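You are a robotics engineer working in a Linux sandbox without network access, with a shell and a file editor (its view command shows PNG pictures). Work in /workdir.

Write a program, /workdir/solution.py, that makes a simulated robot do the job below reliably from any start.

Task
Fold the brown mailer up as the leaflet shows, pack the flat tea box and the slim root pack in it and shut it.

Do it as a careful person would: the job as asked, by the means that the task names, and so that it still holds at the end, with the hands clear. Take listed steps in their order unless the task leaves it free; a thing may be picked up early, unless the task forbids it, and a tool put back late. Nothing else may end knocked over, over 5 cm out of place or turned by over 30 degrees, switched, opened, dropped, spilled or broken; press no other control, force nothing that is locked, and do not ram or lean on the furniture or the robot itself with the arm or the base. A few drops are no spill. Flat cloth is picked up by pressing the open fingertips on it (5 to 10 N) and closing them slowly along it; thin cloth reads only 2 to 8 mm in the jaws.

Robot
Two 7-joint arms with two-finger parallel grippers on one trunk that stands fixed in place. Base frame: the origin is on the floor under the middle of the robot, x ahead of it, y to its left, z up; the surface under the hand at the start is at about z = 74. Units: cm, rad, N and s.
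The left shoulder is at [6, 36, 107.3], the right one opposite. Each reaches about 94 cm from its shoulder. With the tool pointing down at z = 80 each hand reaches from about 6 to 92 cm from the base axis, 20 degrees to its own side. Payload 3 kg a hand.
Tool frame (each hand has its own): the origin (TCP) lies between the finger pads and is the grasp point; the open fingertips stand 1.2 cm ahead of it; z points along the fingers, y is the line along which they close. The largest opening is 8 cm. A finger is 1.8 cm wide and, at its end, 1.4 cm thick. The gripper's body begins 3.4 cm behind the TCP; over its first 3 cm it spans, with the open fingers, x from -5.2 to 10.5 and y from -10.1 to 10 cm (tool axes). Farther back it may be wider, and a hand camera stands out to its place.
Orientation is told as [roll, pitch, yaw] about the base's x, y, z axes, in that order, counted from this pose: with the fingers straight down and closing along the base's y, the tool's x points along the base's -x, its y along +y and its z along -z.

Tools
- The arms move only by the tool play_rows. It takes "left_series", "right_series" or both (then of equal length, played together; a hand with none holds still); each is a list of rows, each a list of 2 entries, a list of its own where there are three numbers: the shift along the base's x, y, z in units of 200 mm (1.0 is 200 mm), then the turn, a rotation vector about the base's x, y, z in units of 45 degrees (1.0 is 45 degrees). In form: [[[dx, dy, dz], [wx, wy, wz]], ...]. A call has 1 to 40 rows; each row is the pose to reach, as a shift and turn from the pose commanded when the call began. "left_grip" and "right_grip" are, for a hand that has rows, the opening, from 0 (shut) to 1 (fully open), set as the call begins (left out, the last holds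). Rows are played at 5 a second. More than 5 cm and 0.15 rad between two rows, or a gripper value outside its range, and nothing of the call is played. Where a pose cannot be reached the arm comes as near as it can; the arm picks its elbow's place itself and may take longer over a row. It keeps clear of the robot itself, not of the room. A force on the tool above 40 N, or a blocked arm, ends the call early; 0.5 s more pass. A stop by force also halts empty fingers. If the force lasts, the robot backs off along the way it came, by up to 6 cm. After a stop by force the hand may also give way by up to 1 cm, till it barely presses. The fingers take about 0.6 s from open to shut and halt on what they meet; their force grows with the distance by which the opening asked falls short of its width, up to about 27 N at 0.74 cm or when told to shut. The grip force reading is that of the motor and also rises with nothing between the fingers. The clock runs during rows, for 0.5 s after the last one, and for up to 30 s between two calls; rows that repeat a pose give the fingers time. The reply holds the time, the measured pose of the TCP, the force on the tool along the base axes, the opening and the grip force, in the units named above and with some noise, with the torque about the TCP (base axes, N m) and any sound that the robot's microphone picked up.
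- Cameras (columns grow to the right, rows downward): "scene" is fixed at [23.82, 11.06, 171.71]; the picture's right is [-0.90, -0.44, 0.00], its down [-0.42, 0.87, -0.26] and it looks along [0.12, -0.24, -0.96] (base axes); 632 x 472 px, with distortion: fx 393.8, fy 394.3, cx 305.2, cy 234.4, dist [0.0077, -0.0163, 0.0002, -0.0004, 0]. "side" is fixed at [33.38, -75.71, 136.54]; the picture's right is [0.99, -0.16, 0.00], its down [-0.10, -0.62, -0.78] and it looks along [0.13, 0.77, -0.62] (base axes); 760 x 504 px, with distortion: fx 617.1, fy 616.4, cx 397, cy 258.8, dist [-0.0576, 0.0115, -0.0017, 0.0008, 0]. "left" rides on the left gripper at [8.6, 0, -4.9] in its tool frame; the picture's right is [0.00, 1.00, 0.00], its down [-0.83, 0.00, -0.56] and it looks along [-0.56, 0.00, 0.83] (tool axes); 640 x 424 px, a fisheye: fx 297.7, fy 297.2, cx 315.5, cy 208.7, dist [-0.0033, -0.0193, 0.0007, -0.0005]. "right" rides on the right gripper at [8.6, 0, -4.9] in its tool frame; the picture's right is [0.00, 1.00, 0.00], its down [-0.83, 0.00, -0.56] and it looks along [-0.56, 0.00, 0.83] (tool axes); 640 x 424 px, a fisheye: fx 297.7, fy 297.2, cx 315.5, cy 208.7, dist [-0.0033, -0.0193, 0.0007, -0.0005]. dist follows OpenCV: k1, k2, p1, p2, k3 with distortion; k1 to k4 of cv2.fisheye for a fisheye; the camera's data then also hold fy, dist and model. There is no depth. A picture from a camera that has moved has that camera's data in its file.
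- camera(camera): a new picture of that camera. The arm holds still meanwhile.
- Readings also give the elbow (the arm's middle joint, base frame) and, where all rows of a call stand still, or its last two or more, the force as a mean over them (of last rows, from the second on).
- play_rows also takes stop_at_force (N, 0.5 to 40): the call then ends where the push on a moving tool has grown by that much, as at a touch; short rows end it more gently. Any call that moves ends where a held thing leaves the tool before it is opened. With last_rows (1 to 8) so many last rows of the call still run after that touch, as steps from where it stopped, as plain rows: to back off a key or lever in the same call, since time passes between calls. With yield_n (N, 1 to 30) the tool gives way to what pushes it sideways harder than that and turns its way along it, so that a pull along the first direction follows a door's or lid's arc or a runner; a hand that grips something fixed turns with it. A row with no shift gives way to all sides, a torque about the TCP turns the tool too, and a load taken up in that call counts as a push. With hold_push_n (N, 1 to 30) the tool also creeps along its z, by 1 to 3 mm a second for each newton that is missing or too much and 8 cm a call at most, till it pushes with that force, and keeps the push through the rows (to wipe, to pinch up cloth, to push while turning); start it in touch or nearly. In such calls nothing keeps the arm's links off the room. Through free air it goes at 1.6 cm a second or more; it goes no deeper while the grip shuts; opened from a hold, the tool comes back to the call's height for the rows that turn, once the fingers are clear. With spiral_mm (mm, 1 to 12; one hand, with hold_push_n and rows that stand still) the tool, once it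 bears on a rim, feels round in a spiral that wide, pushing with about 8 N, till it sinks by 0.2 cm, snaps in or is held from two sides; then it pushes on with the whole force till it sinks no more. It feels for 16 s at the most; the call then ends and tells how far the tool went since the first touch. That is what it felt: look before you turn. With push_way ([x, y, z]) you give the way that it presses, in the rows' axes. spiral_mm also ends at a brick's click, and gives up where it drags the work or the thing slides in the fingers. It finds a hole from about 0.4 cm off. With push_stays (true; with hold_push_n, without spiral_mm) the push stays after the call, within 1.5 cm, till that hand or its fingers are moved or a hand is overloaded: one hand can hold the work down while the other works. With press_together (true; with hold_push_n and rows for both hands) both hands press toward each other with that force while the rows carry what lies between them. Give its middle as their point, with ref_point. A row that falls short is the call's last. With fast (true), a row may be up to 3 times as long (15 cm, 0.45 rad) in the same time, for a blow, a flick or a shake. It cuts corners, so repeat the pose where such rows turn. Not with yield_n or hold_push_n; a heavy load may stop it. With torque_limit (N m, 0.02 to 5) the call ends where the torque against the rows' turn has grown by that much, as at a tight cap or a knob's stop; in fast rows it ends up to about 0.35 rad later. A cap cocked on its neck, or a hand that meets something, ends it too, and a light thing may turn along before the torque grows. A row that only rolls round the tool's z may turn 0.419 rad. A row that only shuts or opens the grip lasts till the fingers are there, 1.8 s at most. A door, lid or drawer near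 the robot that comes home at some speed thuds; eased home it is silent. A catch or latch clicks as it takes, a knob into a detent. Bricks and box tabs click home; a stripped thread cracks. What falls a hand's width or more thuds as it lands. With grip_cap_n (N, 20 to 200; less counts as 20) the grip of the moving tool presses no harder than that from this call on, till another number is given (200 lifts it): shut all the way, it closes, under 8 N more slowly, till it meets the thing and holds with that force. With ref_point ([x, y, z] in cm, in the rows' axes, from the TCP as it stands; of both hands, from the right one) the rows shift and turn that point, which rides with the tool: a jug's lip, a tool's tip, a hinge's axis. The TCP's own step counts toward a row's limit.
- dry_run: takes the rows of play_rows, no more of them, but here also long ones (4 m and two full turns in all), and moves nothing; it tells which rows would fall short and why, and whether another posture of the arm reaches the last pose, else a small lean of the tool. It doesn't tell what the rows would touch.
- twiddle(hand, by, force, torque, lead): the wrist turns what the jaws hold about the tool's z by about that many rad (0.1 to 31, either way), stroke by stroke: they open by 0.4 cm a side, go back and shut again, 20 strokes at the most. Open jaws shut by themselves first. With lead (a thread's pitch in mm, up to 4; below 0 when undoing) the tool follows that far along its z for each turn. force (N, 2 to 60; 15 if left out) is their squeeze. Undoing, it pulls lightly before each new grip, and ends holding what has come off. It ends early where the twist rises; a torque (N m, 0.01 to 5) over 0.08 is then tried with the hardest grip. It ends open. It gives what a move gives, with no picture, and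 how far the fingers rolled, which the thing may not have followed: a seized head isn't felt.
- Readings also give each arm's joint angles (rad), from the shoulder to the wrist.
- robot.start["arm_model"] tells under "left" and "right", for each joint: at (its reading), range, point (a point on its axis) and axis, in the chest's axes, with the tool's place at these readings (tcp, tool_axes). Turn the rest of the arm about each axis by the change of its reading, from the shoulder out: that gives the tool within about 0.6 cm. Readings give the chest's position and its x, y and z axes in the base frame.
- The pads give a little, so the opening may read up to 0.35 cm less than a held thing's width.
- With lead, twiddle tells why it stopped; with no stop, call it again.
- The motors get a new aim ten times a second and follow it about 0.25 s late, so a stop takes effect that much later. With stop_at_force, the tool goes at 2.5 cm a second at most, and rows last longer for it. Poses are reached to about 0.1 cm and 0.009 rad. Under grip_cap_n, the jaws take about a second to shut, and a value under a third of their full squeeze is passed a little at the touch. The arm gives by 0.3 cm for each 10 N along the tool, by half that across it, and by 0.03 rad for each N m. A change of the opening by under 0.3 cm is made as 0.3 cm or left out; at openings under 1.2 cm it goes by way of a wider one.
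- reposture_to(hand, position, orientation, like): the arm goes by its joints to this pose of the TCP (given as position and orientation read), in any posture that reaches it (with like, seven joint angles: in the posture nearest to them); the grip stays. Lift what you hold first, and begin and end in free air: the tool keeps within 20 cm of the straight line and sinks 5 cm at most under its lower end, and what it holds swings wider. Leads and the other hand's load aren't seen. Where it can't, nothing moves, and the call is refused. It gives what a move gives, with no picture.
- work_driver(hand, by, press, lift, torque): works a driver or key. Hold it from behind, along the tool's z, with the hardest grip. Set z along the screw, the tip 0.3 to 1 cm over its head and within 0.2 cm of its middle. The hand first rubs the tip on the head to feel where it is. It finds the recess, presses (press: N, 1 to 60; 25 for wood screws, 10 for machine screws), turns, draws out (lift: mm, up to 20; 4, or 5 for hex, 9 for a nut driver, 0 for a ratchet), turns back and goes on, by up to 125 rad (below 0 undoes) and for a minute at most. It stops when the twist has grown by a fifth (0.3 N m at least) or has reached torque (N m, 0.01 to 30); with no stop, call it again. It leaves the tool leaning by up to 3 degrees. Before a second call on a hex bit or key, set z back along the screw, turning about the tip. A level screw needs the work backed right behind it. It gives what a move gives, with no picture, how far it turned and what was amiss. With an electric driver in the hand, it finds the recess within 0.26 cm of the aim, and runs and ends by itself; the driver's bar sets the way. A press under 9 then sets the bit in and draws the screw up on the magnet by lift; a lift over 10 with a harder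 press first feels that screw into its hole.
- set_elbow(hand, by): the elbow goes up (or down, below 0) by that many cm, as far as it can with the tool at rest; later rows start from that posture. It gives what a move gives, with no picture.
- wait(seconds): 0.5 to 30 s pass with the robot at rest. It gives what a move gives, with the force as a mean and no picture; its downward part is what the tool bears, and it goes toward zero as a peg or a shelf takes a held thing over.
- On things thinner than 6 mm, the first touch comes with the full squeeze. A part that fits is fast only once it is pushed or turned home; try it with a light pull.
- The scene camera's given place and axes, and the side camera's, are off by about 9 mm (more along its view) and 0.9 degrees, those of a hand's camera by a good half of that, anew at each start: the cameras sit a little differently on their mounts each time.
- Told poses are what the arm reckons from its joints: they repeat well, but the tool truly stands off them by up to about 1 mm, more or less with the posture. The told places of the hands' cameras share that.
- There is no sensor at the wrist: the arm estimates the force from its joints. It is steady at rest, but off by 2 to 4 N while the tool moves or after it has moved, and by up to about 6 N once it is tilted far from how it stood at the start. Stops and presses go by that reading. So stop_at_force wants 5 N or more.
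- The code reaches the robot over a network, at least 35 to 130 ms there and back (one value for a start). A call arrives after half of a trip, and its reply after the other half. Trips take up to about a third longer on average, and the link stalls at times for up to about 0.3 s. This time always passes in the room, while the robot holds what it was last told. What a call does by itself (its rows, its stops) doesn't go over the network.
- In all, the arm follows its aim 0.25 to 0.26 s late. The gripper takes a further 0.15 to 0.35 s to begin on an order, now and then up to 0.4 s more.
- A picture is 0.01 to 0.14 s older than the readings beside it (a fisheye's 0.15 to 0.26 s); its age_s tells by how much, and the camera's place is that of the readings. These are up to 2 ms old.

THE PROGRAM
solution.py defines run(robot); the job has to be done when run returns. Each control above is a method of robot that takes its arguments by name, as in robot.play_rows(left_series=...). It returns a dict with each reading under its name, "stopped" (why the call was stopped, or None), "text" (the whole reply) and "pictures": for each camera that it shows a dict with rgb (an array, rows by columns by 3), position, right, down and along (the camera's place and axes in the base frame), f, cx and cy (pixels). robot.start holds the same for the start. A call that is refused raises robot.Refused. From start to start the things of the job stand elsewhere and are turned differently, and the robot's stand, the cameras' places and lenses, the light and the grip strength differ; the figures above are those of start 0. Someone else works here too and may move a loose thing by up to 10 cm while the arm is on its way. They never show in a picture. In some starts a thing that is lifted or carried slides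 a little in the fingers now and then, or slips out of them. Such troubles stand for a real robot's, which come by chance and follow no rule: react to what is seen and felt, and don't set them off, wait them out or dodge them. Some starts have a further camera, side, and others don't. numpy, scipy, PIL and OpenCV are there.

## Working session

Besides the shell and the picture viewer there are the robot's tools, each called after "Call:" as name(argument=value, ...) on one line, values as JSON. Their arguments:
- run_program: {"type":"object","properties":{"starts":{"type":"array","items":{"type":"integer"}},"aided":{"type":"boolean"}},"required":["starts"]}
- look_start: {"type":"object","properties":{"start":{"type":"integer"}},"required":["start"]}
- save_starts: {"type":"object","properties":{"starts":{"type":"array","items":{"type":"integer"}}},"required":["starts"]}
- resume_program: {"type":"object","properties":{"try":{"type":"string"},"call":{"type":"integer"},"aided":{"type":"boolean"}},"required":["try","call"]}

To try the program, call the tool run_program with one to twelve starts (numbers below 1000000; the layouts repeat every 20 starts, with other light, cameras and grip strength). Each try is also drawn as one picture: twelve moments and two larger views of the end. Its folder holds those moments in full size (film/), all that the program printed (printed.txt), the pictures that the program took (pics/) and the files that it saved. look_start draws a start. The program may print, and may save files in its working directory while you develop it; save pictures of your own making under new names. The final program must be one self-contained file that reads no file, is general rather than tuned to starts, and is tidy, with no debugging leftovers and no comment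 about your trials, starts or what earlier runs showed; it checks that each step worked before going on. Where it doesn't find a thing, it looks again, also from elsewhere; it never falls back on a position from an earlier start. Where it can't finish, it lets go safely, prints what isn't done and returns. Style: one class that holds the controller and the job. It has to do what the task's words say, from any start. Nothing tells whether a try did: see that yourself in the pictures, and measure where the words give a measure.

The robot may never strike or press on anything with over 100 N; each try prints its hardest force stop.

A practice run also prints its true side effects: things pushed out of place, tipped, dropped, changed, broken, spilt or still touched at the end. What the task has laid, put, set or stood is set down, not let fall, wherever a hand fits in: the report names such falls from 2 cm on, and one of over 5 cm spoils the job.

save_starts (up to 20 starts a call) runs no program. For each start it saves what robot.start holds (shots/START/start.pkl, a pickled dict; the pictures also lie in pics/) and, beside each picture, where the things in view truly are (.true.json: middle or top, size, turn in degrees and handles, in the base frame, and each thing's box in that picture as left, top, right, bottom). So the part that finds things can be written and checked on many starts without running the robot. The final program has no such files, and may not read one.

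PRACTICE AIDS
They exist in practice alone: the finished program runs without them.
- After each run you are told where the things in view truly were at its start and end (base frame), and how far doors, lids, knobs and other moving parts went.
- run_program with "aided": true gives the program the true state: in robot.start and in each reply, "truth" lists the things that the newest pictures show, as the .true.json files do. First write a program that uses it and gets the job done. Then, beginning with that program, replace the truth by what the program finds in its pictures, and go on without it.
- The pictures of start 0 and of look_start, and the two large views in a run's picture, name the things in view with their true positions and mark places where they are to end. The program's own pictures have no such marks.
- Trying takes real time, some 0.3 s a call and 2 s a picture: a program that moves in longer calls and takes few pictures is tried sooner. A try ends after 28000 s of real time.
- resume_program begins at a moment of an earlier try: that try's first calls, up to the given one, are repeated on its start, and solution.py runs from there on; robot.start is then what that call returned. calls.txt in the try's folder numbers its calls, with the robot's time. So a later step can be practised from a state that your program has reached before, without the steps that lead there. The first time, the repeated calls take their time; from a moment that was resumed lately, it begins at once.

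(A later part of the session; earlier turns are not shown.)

```bash
cd /workdir && cat src/d_job.py
```

```text
    # ---------------------------------------------------------------- the flat blank

    def survey(self):
        """Finds the blank, sets the cameras right on it and finds the table's edge."""
        for view in self.look_around():
            self.search(view)
            self.fit([view], PLACE)
            if self.in_sight([view]):
                break
        else:
            raise RuntimeError("the mailer is not to be seen")
        views = [self.look(camera) for camera in ("scene", *SIDES)]
        middle = shift(*apply(self.box, [0, 4, 0])) @ turn(z=-90)
        for hand in SIDES:
            for point, camera, lean in (((2, -2, 13), 25, 0), ((3, 0, 25), -10, -15), ((12, -3, 25), -90, 0)):
                self.settle(hand, self.at(hand, point, camera, lean=lean, frame=middle))
                views.append(self.look(hand))
            self.park(hand)
        self.fit(views, PLACE | {(camera, i): 0.8 for camera in ("scene", *SIDES) for i in range(6)}, (20, 14, 9, 5, 3, 3))
        self.bench = self.find_edge(np.max([self.ground(view, "table") for view in views[3:]], 0) > 0.5)
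        self.map_room(views)

    def stage(self, sideways, depth, yaw=0):
        """A free place for the mailer in easy reach, no deeper on the table than this."""
        depth = np.clip(45 - self.bench[0, 3], 8.5, depth)
        place = self.bench @ shift(sideways, depth) @ turn(z=yaw)
        return self.clearest(lambda offset: [offset @ place], 16, (0, -1, -2) if depth > 11 else [0])[0]

    def way(self, goal):
        """Places for the mailer from here to the goal, by way of a spot with room to turn it."""
        start = self.box
        change = np.linalg.inv(start) @ goal
        yaws = np.linspace(0, np.degrees(np.arctan2(change[1, 0], change[0, 0])), 10)
        turning = [shift(*(goal - start)[:3, 3] / 2) @ start @ turn(z=yaw) for yaw in yaws]
        return self.clearest(lambda offset: [*np.linspace(start, offset @ turning[0], 4), *offset @ turning[1:-1],
                                             *np.linspace(offset @ turning[-1], goal, 4)], 16, (-2, 0, 2, 4))

    def notch(self, hand, box, play):
        """Where the shut fingers stand on the table in the notch between a back ear and a wing."""
        level = self.at(hand, (0, 0, 0), -90, frame=self.bench)
        box = box @ np.diag([SIDES[hand], 1, 1, 1])
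        normals, offsets = np.array([[0.517, 0.856], [0.774, -0.633]]), np.array([13.5, -0.18])
        reach = np.abs(normals @ box[:3, :2].T @ level[:3, :2]) @ [0.9, 1.4]
        level[:3, 3] = apply(box, [*np.linalg.solve(normals, offsets + reach + play), TIP + 0.06])
        return level

    def slide(self, goal):
        """Cages the blank between the fingers of both hands and slides it to a new place."""
        entry = {hand: self.notch(hand, self.box, 0.7) for hand in SIDES}
        self.move({hand: [shift(z=up) @ entry[hand] for up in (12, 1.2)] for hand in SIDES}, dict.fromkeys(SIDES, 0))
        self.move({hand: [entry[hand]] for hand in SIDES}, step=0.3, rest=0.2)
        way = self.way(goal)
        self.move({hand: [self.notch(hand, box, 0.25) for box in way] for hand in SIDES}, step=0.8)
        self.move({hand: [shift(z=24) @ self.aim[hand]] for hand in SIDES})
        self.box = goal

    def bring_to_edge(self):
        """Slides the blank till the rim of its front wall stands out over the table's edge."""
        for _ in range(4):
            place = np.linalg.inv(self.bench) @ self.box
            if np.abs(apply(place, [[-5, 0, 0], [5, 0, 0]])[:, 1] - 8.5).max() < 0.85:
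                return
            self.slide(self.stage(place[0, 3], 8.5))
            self.overview()
        raise RuntimeError("the blank does not come to the table's edge")

    def fold_front(self):
        """Holds the floor down and wedges the overhanging front wall up and well past upright."""
        self.bring_to_edge()
        self.near, self.far = ("right", "left") if apply(self.box, [0, -18, 0])[1] < 0 else ("left", "right")
        hand = self.far

        def finger(place, ahead):
            return self.at(hand, (-4.6, place[0] - 4.66, place[1]), 90, ahead, tool=(0.9, 0, TIP))

        def wedge(angle, ahead, under=1.8, gap=0.0):
            return finger((5.68 + gap) * unit(180 - angle) + under * unit(ahead - 90), ahead)

        def arc(angle):
            return finger(4.3 * unit(180 - angle) + [0, 0.15], np.interp(angle, [60, 120], [31, 35]))

        upright = self.at(hand, (-3, -13, 11), 60, 20)
        self.settle(hand, upright, shift(z=6) @ wedge(0, 22, gap=0.5), grip=0)
        self.press_down(self.near, self.at(self.near, (-0.5, 1.4, 1.8), -90, -34))
        for ahead in (28, 25, 22, 20):
            trial = self.series(hand, [wedge(0, ahead, -1, 0.7), wedge(0, ahead, gap=0.7)])
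            if not self.robot.dry_run(**{f"{hand}_series": trial}).get(f"{hand} hand would fall short"):
                break
        self.go(hand, wedge(0, ahead, -2, 0.4))
        self.go(hand, wedge(0, ahead, gap=0.4), wedge(0, ahead), step=0.6)
        self.go(hand, *[wedge(angle, np.interp(angle, [20, 60], [ahead, 31])) for angle in range(4, 57, 4)])
        self.note("wedged", hand)
        self.go(hand, *[arc(angle) for angle in range(64, 143, 6)], rest=4)
        self.note(f"front {ahead}", hand)
        self.go(hand, *[arc(angle) for angle in range(130, 59, -10)], shift(z=4) @ arc(60), upright)
        self.back_off(self.near, 10)
        self.park(self.near)

    def wall_grip(self, hand, angle, lean=20, height=3.9, frame=None):
        """The pinch on the front wall by which the mailer is held."""
        y, z = height * unit(180 - angle)
        return self.at(hand, (4.5, y - 4.66, z + 0.15), 0, 90 - angle, lean, frame=frame)

    def take_hold(self, hand, grip, opening=2.6):
        self.approach(hand, grip @ shift(z=-6), grip=opening)
        self.go(hand, grip, step=1.5)
        self.pinch(hand)

    def hold_front(self, hand):
        """Takes the front wall by its rim, leaning well out of the other hand's way."""
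        self.take_hold(hand, self.wall_grip(hand, 89, 35, 4.7), 2.2)

    def chain(self, tilt, lift, front, back, lid, tuck):
        """The pinches on front wall and tuck flap for a tilted and lifted floor and these folds."""
        root = np.array([-4.66, 0.15 + lift])
        headings = np.cumsum([tilt, back, lid, tuck])
        start, end = root + 3 * unit(180 - front + tilt), root + unit(headings) @ [9.32, 5.68, 8.97, 3]
        return {self.far: self.at(self.far, (2.5, *start), 0, 90 - front + tilt),
                self.near: self.at(self.near, (1.5, *end), 0, headings[-1] - 90)}

    def bend(self, hands, shapes, rest=0.4):
        poses = [self.chain(*shape) for a, b in zip(shapes, shapes[1:])
                 for shape in np.linspace(a, b, int(np.abs(np.subtract(a, b)).max() / 6) + 2)[1:]]
        self.move({hand: [pose[hand] for pose in poses] for hand in hands}, rest=rest)
        self.check_pinch(*hands)

    def crease_lid(self):
        """Lifts the blank by its front wall, hands its tuck flap to the other hand and creases flap and lid.

        The flap is first bent the wrong way, so that the blank buckles at the lid and not at the back wall.
        """
        sign = SIDES[self.near]
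        across = self.stage(-8 * sign, 16, -83 * sign)
        standing, offered = (0, 0, self.state["front"], 0, 0, 0), (15.5, 16, 50.5, 0, 0, 0)
        creased, laid = (35, 8, 88, -7, -95, 128), (0, 0.1, 78, 10, -16, 92)
        self.take_hold(self.far, self.chain(*standing)[self.far], 4)
        self.bend([self.far], [standing, (0, 14, 75, 0, 0, 0)], 0)
        self.box = across
        try:
            self.go(self.far, self.chain(5, 14, 70, 0, 0, 0)[self.far], self.chain(18, 16, 53, 0, 0, 0)[self.far])
            grip = self.chain(*offered)[self.near]
            self.settle(self.near, grip @ shift(z=-7))
            self.note("offer", "scene", self.near)
            self.go(self.near, grip, step=1.5)
            self.pinch(self.near)
            self.bend(SIDES, [offered, (25, 16, 55, 0, 0, -18), (45, 12, 85, -2, -20, -20), (70, 8, 112, -4, -45, -22),
                              (68, 8, 108, -5, -62, 10), (50, 8, 95, -7, -77, 62), creased], 4)
            self.note("creased", "scene")
            self.bend(SIDES, [creased, (10, 3, 75, 0, -30, 100), laid])
        except RuntimeError:
            bearer = self.far if self.width(self.far) > 0.1 else self.near
            self.withdraw(OTHER[bearer])
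            self.go(bearer, self.chain(*laid)[bearer], step=1)
            raise
        self.let_go(self.far, 3, 6)
        return laid

    def fold_back(self):
        """Holds the floor down and drives the back wall up by the creased lid and its flap."""
        if self.state["tuck"] < 45:
            shape = self.crease_lid()
        else:
            shape = (0, 0, *(self.state[fold] for fold in ("front", "back", "lid", "tuck")))
            self.take_hold(self.near, self.chain(*shape)[self.near], 4)
        self.press_down(self.far, self.at(self.far, (0, -1.3, 1.8), -90, 22))
        rising = [(0, 0, 70, *folds) for folds in ((20, -32, 85), (50, -65, 80), (90, -90, 65), (120, -105, 55))
                  if folds[0] > shape[3]]
        driven, tucked = (0, 0, 70, 143, -113, 45), (0, 0, 70, 90, -125, 105)
        self.bend([self.near], [shape, *rising, driven], 4)
        self.note("driven", "scene")
        self.bend([self.near], [driven, tucked], 3)
        self.bend([self.near], [tucked, (0, 0, 70, 80, -70, 70)])
        self.let_go(self.near, 4, 8)
        self.rise(self.far, 10)

    def turn_square(self):
        """Takes the mailer by its front wall and turns it, lid away, to where both hands can work."""
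        way = self.way(self.stage(0, 17))
        self.take_hold(self.far, self.wall_grip(self.far, 85), 3)
        self.go(self.far, *[self.wall_grip(self.far, 88, frame=box) for box in way], step=1, rest=0.4)
        self.check_pinch(self.far)
        self.box = way[-1]
        self.state["front"] = 88
        self.measure([self.look("scene"), self.look(self.near)], {})

    # ---------------------------------------------------------------- the side walls

    def fold_ear(self, hand, end):
        """Sweeps the front (-1) or back (1) ear round to well past square with the shut fingers."""
        def finger(angle, out=0.0, wide=0.0):
            radius = np.interp(angle, [0, 45, 90, 140], [3.2, 2.7, 2.8, 3.3])
            x, y = radius * unit(-angle) + (0.15 + 1.4 * abs(unit(angle)[0])) * unit(90 - angle)
            place = 7.48 + x + out, end * (y + wide + (4.71 if end < 0 else 5.06)), np.interp(angle, [0, 45], [2, 2.7])
            ahead = np.interp(angle, [0, 30, 60, 100], [10, 22, 20, 3]) if end > 0 else 0
            lean = np.interp(angle, [35, 60, 90, 120], [28, 22, 12, 5]) if end > 0 else 7
            return self.at(hand, place, 0, ahead, lean, tool=(-0.9, 0, TIP))

        self.go(hand, shift(z=9) @ finger(0, 3, 1.6), grip=0)
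        self.go(hand, finger(0, 3, 1.6), finger(0, 0, 1.6), *map(finger, (0, 15, 30, 45, *range(60, 151, 10))), step=2, rest=3)
        self.note("ear", hand)
        self.go(hand, *map(finger, (120, 105, 90, 70)), finger(70, 3), rest=0.4)
        self.note("rest", hand)
        self.state[f"{hand} {'front' if end < 0 else 'back'} ear"] = 82

    def scoop(self, hand, x, z, lean, opening, frame=None):
        """The pose with the tip of the outer finger at this place beside the side wall."""
        return self.at(hand, (x, 0, z), -90, lean=lean, tool=(0, -opening / 2, TIP), frame=frame)

    def crease_wall(self, hand, pivot):
        """Tips the mailer so that the side wall's end leaves the table, pinches it and swings the wall up."""
        holder, box = OTHER[hand], self.box
        hold = np.linalg.inv(box) @ self.aim[holder]
        hinge = shift(-SIDES[hand] * pivot)

        def scoop(x, z, lean=50):
            return self.scoop(hand, x, z, lean, 5, np.eye(4))

        def pinched(*folds):
            x, z = unit(np.cumsum(folds)) @ [5.69, 0.69, 3.9]
            return self.at(hand, (7.84 + x, 0, 0.15 + z), -90, lean=90 - sum(folds), frame=np.eye(4))

        def both(stages, grip=None, sink=0.0, **options):
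            frames = [box @ hinge @ turn(y=-SIDES[hand] * tip * 440 / (20 + pivot)) @ np.linalg.inv(hinge) for _, tip in stages]
            self.move({hand: [frame @ pose for frame, (pose, _) in zip(frames, stages)],
                       holder: [frame @ shift(z=-sink) @ hold for frame in frames]}, grip and {hand: grip}, **options)

        self.go(hand, shift(z=8) @ self.aim[hand], box @ scoop(23, 9, 38), grip=5)
        both([(scoop(23, 5, 42), 0.5), (scoop(22, -1.5), 1)])
        self.note("tipped", hand)
        both([(scoop(18.3, -1.3), 1), (scoop(16.9, 0.9), 0.9), (scoop(16.2, 2.5), 0.75)], step=1, rest=0.2)
        both([(pinched(5, 22, 13), 0.75)], 0.001, step=0.5, rest=0.8)
        self.check_pinch(hand, holder)
        both([(pinched(12, 28, 15), 0)], step=1, rest=0.2)
        self.note("hem", hand)
        both([(pinched(*folds), 0) for folds in ((22, 24, 12), (35, 18, 10), (50, 12, 8), (70, 5, 5), (91, -3, 0))],
             sink=0.3, step=0.7, rest=4)
        self.note("up", hand)
        both([(pinched(70, 5, 3), 0), (pinched(50, 10, 5), 0)], rest=0.2)
        self.let_go(hand, 4, 4.5)
        self.note("rest", hand, "scene")

    def stand_back_wall(self, hand):
        """Draws the sagging back wall upright by its ear; the other hand then bears on both long walls."""
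        holder = OTHER[hand]

        def finger(*place):
            return self.at(hand, place, 0, lean=5, tool=(0, 0, TIP))

        def span(y, z, ahead):
            return self.at(holder, (5.8, y, z), 0, ahead, 33, tool=(0.9, 0, TIP))

        self.go(hand, finger(13, 2, 14), finger(7.8, 4.2, 12), finger(7.8, 4.2, 6.3), grip=0)
        self.go(hand, finger(7.8, 4.2, 5.6), finger(7.4, 2.8, 5.5), finger(7.4, 1.7, 5.4), finger(7.4, 2.25, 5.5), step=0.3)
        self.note("drag", hand, "scene")
        self.go(holder, self.wall_grip(holder, 83))
        self.let_go(holder, 2, 4)
        self.settle(holder, span(-0.8, 7, 5), grip=8)
        self.go(holder, span(-0.8, 5.8, 5), span(0, 5.8, 5), span(0, 5.3, 1.2), step=0.2, rest=0.4)
        self.go(hand, finger(7.4, 2.4, 7), finger(7.4, 2.6, 12))
        self.note("span", hand, "scene")

    def roll_wall(self, hand):
        """Rolls the side wall over the ears with the open fingers and comes down astride it."""
        self.settle(hand, self.scoop(hand, 23, 12, 25, 5), self.scoop(hand, 24, 3.2, 30, 5), grip=5)
        sweep = (19.5, 3.2, 33), (14.8, 3.6, 38), (12.3, 3.95, 38), (10.3, 3.95, 38), (9.05, 3.2, 38)
        self.go(hand, *[self.scoop(hand, *place, 5) for place in sweep], step=1, rest=0.2)
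        self.note("over", hand)
        descent = (8.25, 3.8, 38), (8.1, 3.2, 16), (8.1, 2.2, 6)
        self.go(hand, *[self.scoop(hand, *place, 4) for place in descent], grip=4, step=0.5, rest=0.2)
        self.note("down", hand)

    def latch_wall(self, hand):
        """Draws the rolled wall's layers together, pushes its tab home and presses its top flat with the palm."""
        holding = {OTHER[hand]: [self.aim[OTHER[hand]]]}

        def bear(opening, z, x=8.0, lean=0):
            pose = self.scoop(hand, x, z, lean, max(opening, 1))
            self.move({hand: [pose], **holding}, {hand: opening}, step=0.3, rest=0.6)
            self.note(f"{opening} {z} {self.width(hand)} {self.pose(hand)[2, 3]}", hand)

        bear(2.2, 1.9)
        bear(1.5, 1.9)
        for _ in range(3):
            bear(0, 2)
            if self.width(hand) > 1.2:
                bear(0, 2, lean=12)  # lifts the inner layer, whose tab drags on the floor
            bear(0.6, 2)
            bear(0.6, 1.15)
            if self.clicked:
                break
        bear(2, 1.6, 8.3)
        bear(2, 0.9, 8.3)
        self.let_go(hand, 4, 8)

    def lock_side(self, hand):
        """Folds a side's ears in and its wall over them, while the other hand holds the mailer."""
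        holder, raised = OTHER[hand], self.state[f"{hand} outer"]
        sagging = hand == self.near and raised < 75
        if sagging:
            self.turn_square()
        else:
            self.hold_front(holder)
        if raised < 25:
            for end in (-1, 1):
                self.fold_ear(hand, end)
            self.crease_wall(hand, 20 if sagging else 8)
        if sagging:
            self.stand_back_wall(hand)
        self.clicked &= raised > 75
        self.roll_wall(hand)
        self.latch_wall(hand)
        self.let_go(holder, 8 if sagging else 2.2)
        self.park(hand)
        if not self.clicked:
            raise RuntimeError("the tab did not click home")

    # ---------------------------------------------------------------- packing and shutting

    def locate(self, name):
        """The pose of a thing's top, if it lies free on the table."""
        for view in self.look_around():
            if (place := self.find_good(view, name)) is not None:
                return place
        return None

    def look_inside(self, name):
        """The pose of a thing's top, if it is in the mailer."""
        self.park(*SIDES)
        views = []
        for hand in SIDES:
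            self.approach(hand, self.at(hand, (-1, 0, 16), 0, nod=-20))
            views.append(self.look(hand))
            self.park(hand)
        self.measure([*views, self.look("scene")], {})
        return self.track(views, name, [self.box @ shift(x, 0, z) @ turn(z=end + yaw) for x in (-4, 0, 4)
                                        for z in (2, 3.7, 5.5, 7.5) for end in (0, 180) for yaw in range(-20, 21, 10)])

    def hand_for(self, place):
        return "right" if (np.linalg.inv(self.box) @ place)[0, 3] > 0 else "left"

    def make_room(self):
        """Slides the mailer off from whatever lies close beside it."""
        goal = self.clearest(lambda offset: [offset @ self.box], 8, [0], margin=12)[0]
        hand = self.hand_for(goal)
        self.hold_front(hand)
        self.go(hand, self.wall_grip(hand, 89, 35, 4.7, goal), step=0.5, rest=0.4)
        self.let_go(hand, 2.2)
        self.box = goal
        self.overview()

    def grasp(self, hand, place):
        """The grasp across a thing, and its nod: close to the shoulder the hand has to lean away from it."""
        reach = place[:3, 3] - [6, -36 * SIDES[hand], place[2, 3]]
        yaw = np.degrees(np.arctan2(place[1, 0], place[0, 0]))
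        level = turn(z=85 * SIDES[hand] + wrap(yaw - 85 * SIDES[hand], 180))
        distance = np.linalg.norm(reach)
        roll, nod, _ = np.cross([0, 0, 1], reach / distance) @ level[:3, :3] * np.clip(4 * (33 - distance), 0, 22)
        return shift(*place[:2, 3], HEIGHT + 2.05 + abs(nod) / 80) @ level @ turn(np.clip(roll, -7, 7), nod) @ DOWN, -nod

    def hinders(self, place):
        """Whether the mailer is in the way of a gripper that takes a thing from here."""
        grasp, _ = self.grasp(self.hand_for(place), place)
        points = apply(np.linalg.inv(grasp), np.concatenate(self.rims())[:, 0, 0])
        return (np.abs(points - [2.6, 0, -10]) < [8.2, 10.5, 7.5]).all(1).any()

    def grip_gently(self, hand, name, grasp):
        self.go(hand, grasp, step=0.3, stop_at_force=10)
        self.go(hand, grip=0, rest=1.6, grip_cap_n=20)
        return abs(self.width(hand) - GOODS[name][1]) < 0.6

    def pick_up(self, hand, name, place):
        """Looks at a thing from close by and grips it across its middle; gives its pose and the hand's nod."""
        self.settle(hand, shift(z=10) @ self.grasp(hand, place)[0])
        view = self.look(hand)
        if (seen := self.find_good(view, name)) is None or np.abs(seen - place)[:3, 3].max() > 3:
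            raise RuntimeError("it has been moved")
        place = seen
        face = self.faces[name] = self.patch(view, name, place)
        grasp, nod = self.grasp(hand, place)
        self.settle(hand, shift(z=10) @ grasp, shift(z=2.2) @ grasp, step=1.5)
        view = self.look(hand)
        if (seen := self.track([view], name, [place])) is None or np.abs(seen - place).max() > 1.5:
            raise RuntimeError("it has been moved")
        closer = self.patch(view, name, place)
        self.faces[name] = np.where(closer[..., 1:] < face[..., 1:] - 0.3, closer, face)  # glare is bluer than print
        if not self.grip_gently(hand, name, grasp):
            raise RuntimeError("it is not between the fingers")
        return place, nod

    def carry_in(self, name, place, level):
        """Sets a thing down in the mailer, allowing for how far it has slid in the fingers."""
        hand = self.hand_for(place)
        place, nod = self.pick_up(hand, name, place)
        grasp = self.aim[hand]
        top = np.linalg.inv(grasp) @ place
        goal = self.at(hand, (0, 0.1, grasp[2, 3] - HEIGHT + 1.85 + 0.25 * level), 0, nod=nod)
        self.go(hand, shift(z=8) @ grasp, self.at(hand, (15, 0, 10.3), 0, nod=nod), shift(z=6) @ goal, rest=0.4, laden=True)
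        if (seen := self.track([self.look(hand)], name, [self.pose(hand) @ top])) is not None:
            slid = (np.linalg.inv(self.pose(hand) @ top) @ seen)[0, 3]
            if abs(slid) > 0.5:
                goal = goal @ top @ shift(-slid) @ np.linalg.inv(top)
        self.go(hand, shift(z=5) @ goal, goal, step=0.5, rest=0.2, laden=True)
        self.note(f"low {self.width(hand)}", hand)
        self.go(hand, grip=self.width(hand) + 0.6, rest=1)
        self.rise(hand, 8, step=1)

    def lift_out(self, hand, name, y):
        """Takes a thing that leans on a side wall and lays it on the table again; False if none leans there."""
        def fingers(x, z):
            return self.at(hand, (x, y, z), 0)

        self.approach(hand, fingers(7.4, 11))
        if not self.grip_gently(hand, name, fingers(7.4, 7.4)):
            return False
        self.go(hand, fingers(7.4, 17), fingers(24, 17), fingers(24, 11), step=1.5)
        self.go(hand, fingers(24, 2.1), step=0.3, stop_at_force=10)
        self.note("laid", hand)
        self.let_go(hand, 8)
        return True

    def pack(self, name, level):
        """Lays a thing into the mailer, on this many others, and sees that it lies there."""
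        place = self.locate(name)
        if place is None or self.hinders(place):
            self.make_room()
            place = self.locate(name)
        if place is not None:
            self.carry_in(name, place, level)
        if name not in self.faces or (place := self.look_inside(name)) is None:
            raise RuntimeError("it is not to be seen")
        x, y = (np.linalg.inv(self.box) @ place)[:2, 3]
        if abs(x) > 1.2 and self.lift_out(self.hand_for(place), name, y):
            raise RuntimeError("it was caught on a wall")

    def fold_wing(self, hand):
        """Pinches a wing, rolls it up while bowing the lid down, and pushes it well past square."""
        def lid(slope):
            return self.box @ shift(0, 4.7, 5.83) @ turn(x=slope)

        def pinched(angle, slope, nod=0, offset=(0, 0)):
            x, z = 3.7 * unit(angle) + offset
            return self.at(hand, (6.7 + x, 5.2, z), -90, lean=90 - angle, nod=nod, frame=lid(slope))

        def pushed(angle, lean, opening=4, slope=-39, nod=20):
            x, z = 3 * unit(angle) + 0.15 * unit(angle - 90)
            return self.at(hand, (6.7 + x, 5, z), -90, lean=lean, nod=nod, tool=(0.9, -opening / 2, TIP), frame=lid(slope))

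        self.hold_front(OTHER[hand])
        self.settle(hand, pinched(55, 6, 0, (7, 8)), grip=5)
        self.go(hand, pinched(50, 6, 0, (6, -1.8)), pinched(45, 6, 0, (0.5, -1.8)), step=2)
        self.go(hand, pinched(45, 3), grip=0, rest=1)
        self.check_pinch(hand)
        self.go(hand, pinched(60, 0, 5), pinched(80, 0, 10), pinched(95, -10, 15), pinched(105, -25, 20),
                pinched(108, -38, 20), step=1, rest=0.2)
        self.go(hand, pushed(108, -18, 2), grip=2, rest=0.6)
        self.go(hand, pushed(110, 0), grip=4, rest=0.4)
        self.go(hand, pushed(120, 15), pushed(135, 20), pushed(148, 20), step=0.3, rest=4)
        self.note("wing", hand)
        self.go(hand, pushed(130, 20), pushed(130, 20, 4, -20, 10), pushed(120, 20, 4, 0, 0), pushed(100, 20, 4, 12, 0),
                pushed(70, 20, 4, 10, 0), step=1, rest=0.2)
        self.back_off(hand, 6)
        self.note("rest", hand)
        self.let_go(OTHER[hand], 2.2)
        self.park(hand)

    def hold_rim(self, hand):
        """Holds the mailer down by a side wall's top, clear of the lid."""
        def rim(z):
            return self.at(hand, (7.8, -0.8, z), 0, lean=52, tool=(0.9, 0, TIP))

        self.approach(hand, rim(7), grip=4)
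        self.go(hand, rim(5.45), step=0.3, rest=0.2)

    def raise_lid(self):
        """Lifts the lid by its end and pushes it well past upright."""
        def lifter(slope, out=0.0):
            by_end = slope < 60
            y, z = (9.15 + out) * unit(slope) if by_end else 7 * unit(slope) + 0.15 * unit(slope - 90)
            ahead = np.interp(slope, [70, 115], [-25, 0])
            return self.at(hand, (3, 4.7 + y, 5.83 + z), -90, ahead, tool=(0.9, 0, TIP - 2 * by_end))

        hand = self.near
        self.hold_rim(self.far)
        self.go(hand, lifter(5, 2.5) @ shift(z=-10), lifter(5, 2.5), grip=0)
        self.go(hand, *map(lifter, (*range(5, 111, 15), 120, 128, 135)), step=1, rest=4)
        self.note("flip", hand, "scene")
        self.go(hand, lifter(120), lifter(105), lifter(95), lifter(95) @ shift(z=-6), step=1)
        self.note("rest", hand, "scene")
        self.rise(self.far, 2)
        self.park(hand)

    def tuck_in(self, hand):
        """With one finger on the lid and one on its flap, curls the flap in and lowers the lid."""
        def straddle(slope, tuck, on_lid, on_tuck, behind=0.0):
            corner = np.array([4.68 + behind, 5.83]) + 8.97 * unit(180 - slope)
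            rear = corner + on_lid * unit(-slope) + 0.15 * unit(90 - slope)
            front = corner + on_tuck * unit(180 - slope + tuck) + 0.15 * unit(90 - slope + tuck)
            ahead = np.degrees(np.arctan2(*(rear - front)[::-1]))
            pose = self.at(hand, (2.5, *(rear + front) / 2), 0, ahead, 10, tool=(0.9, 0, TIP))
            return pose, np.linalg.norm(rear - front)

        pose, opening = straddle(66, 72, 2.3, 3)
        self.approach(hand, straddle(66, 72, 2.3, 3, 1.8)[0] @ shift(z=-4), grip=opening + 1)
        self.go(hand, pose, step=1, rest=0.2)
        for stage in ((56, 80, 2.4, 3), (50, 95, 2.6, 2.9), (46, 106, 2.8, 2.8), (42, 115, 3.1, 2.7),
                      (33, 117, 3.6, 2.6), (24, 112, 3.9, 2.3), (15, 104, 3.9, 1.3), (7, 96, 4.2, 0.2),
                      (-1.5, 88, 4.2, -0.7)):
            pose, opening = straddle(*stage)
            self.go(hand, pose, grip=opening, step=0.4, rest=0.4)
            self.note(f"{stage[0]}", hand, "scene")
        self.rise(hand, 2, step=0.3)

    def press_lid(self, hand):
        def finger(z):
            return self.at(hand, (1, -2.5, z), 0, lean=10, tool=(0.9, 0, TIP))

        self.go(hand, finger(8), grip=0, rest=0.6)
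        self.go(hand, finger(5.4), step=0.2, rest=1)
        self.note("pressed", hand)
        self.go(hand, finger(8), step=0.3)

    def shut(self):
        self.hold_rim(self.far)
        self.tuck_in(self.near)
        self.press_lid(self.near)
        self.rise(self.far, 2)
        self.park(self.near)
```

```bash
cd /workdir && cat src/e_top.py; cat dev/t2.py; cat dev/t9.py; cat mk.py; cat dev/ed.py
```

```text
    # ---------------------------------------------------------------- the job

    def steps(self):
        """The job in the leaflet's order: each step's name, action, the folds it leaves and their tolerance."""
        yield "find the mailer", self.survey, {}, 0
        yield "stand the front wall up", self.fold_front, {"front": 80}, 15
        yield "fold the back wall and the tuck flap", self.fold_back, {"back": 75, "lid": -72, "tuck": 70}, 20
        for side in (self.near, self.far):
            folds = {f"{side} {panel}": 90 for panel in ("front ear", "back ear", "outer", "top", "inner")}
            yield f"lock the {side} wall", partial(self.lock_side, side), folds | {"front": 88, "back": 88}, 25
        for level, name in enumerate(GOODS):
            yield f"pack the {name}", partial(self.pack, name, level), {}, 0
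        for side in SIDES:
            yield f"fold the {side} wing", partial(self.fold_wing, side), {f"{side} wing": 94}, 12
        yield "raise the lid", self.raise_lid, {"lid": 12}, 20
        yield "shut the lid", self.shut, {"lid": 90, "tuck": 90}, 10

    def attempt(self, name, action):
        try:
            action()
        except (RuntimeError, self.robot.Refused) as trouble:
            print(f"{name}: {trouble}")
            self.note("trouble", "scene")
            return False
        return True

    def withdraw(self, hand):
        """Lets go of whatever the hand holds and backs away from it."""
        self.aim[hand] = self.pose(hand)
        if self.aim[hand][2, 3] < HEIGHT + 25:
            if self.width(hand) > 0.1:
                self.go(hand, grip=max(self.width(hand) + 0.6, 2.4), rest=0.8)
            self.back_off(hand, 8, step=1)

    def see_through(self, name, action, folds, tolerance):
        """Does a step, again if need be, till the pictures show its folds."""
        for _ in range(5):
            done = self.attempt(name, action)
            if not done:
                for hand in SIDES:
                    self.attempt("let go", partial(self.withdraw, hand))
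            if self.bench is None or not self.attempt(name, partial(self.overview, folds)):
                return False
            if done and all(abs(self.state[fold] - angle) < tolerance for fold, angle in folds.items()):
                return True
        return False

    def run(self):
        steps = self.steps()
        for step in steps:
            if not self.see_through(*step):
                print("Not done:", ", ".join(name for name, *_ in (step, *steps)))
                return
        print("The mailer is folded, packed and shut.")


def run(robot):
    MailerPacker(robot).run()
def trial(d):
    d.tries=3
    d.rest_of_job()
def trial(d):
    d.tries=2
    d.overview(list(d.steps())[d.done][2])
    d.rest_of_job()
#!/usr/bin/env python3
"""mk.py [trial.py [RUN tag N]] : no args = final program"""
import sys,glob,re
s=''.join(open(f).read() for f in sorted(glob.glob('/workdir/src/*.py')))
a=sys.argv[1:]
if a:
    s+=open('/workdir/dev/debug.py').read()+open(a[0]).read()
    s+='\nKEPT=%r\nN0=%s\n'%((open(glob.glob(f'/workdir/runs/{a[1]}*/**/keep_{a[2]}.pkl',recursive=True)[0],'rb').read(),a[3]) if len(a)>1 else (None,0))
else: s=re.sub(r'(?m)^ *self\.note\(.*\n','',s)
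open('/workdir/solution.py','w').write(s); compile(s,'s','exec')
import os; os.chdir('/workdir')
A,B,C,D,F=['src/'+f for f in ('a_head.py','b_motion.py','c_vision.py','d_job.py','e_top.py')]
def where(f,a): return next((g for g in (f,A,B,C,D,F) if a in open(g).read()),f)
def sub(f,a,b,n=1):
    f=where(f,a); s=open(f).read()
    if s.count(a)==n or (n==0 and a in s): open(f,'w').write(s.replace(a,b))
    else: print('EDIT FAILED',f,s.count(a),a[:80])
def cut(f,a,b,new):
    f=where(f,a); s=open(f).read()
    try: i=s.index(a); j=s.index(b,i+1) if b else len(s)
    except ValueError: open('/tmp/failed_cut.txt','w').write(new); return print('CUT FAILED',a,b)
    open(f,'w').write(s[:i]+new+s[j:])
```

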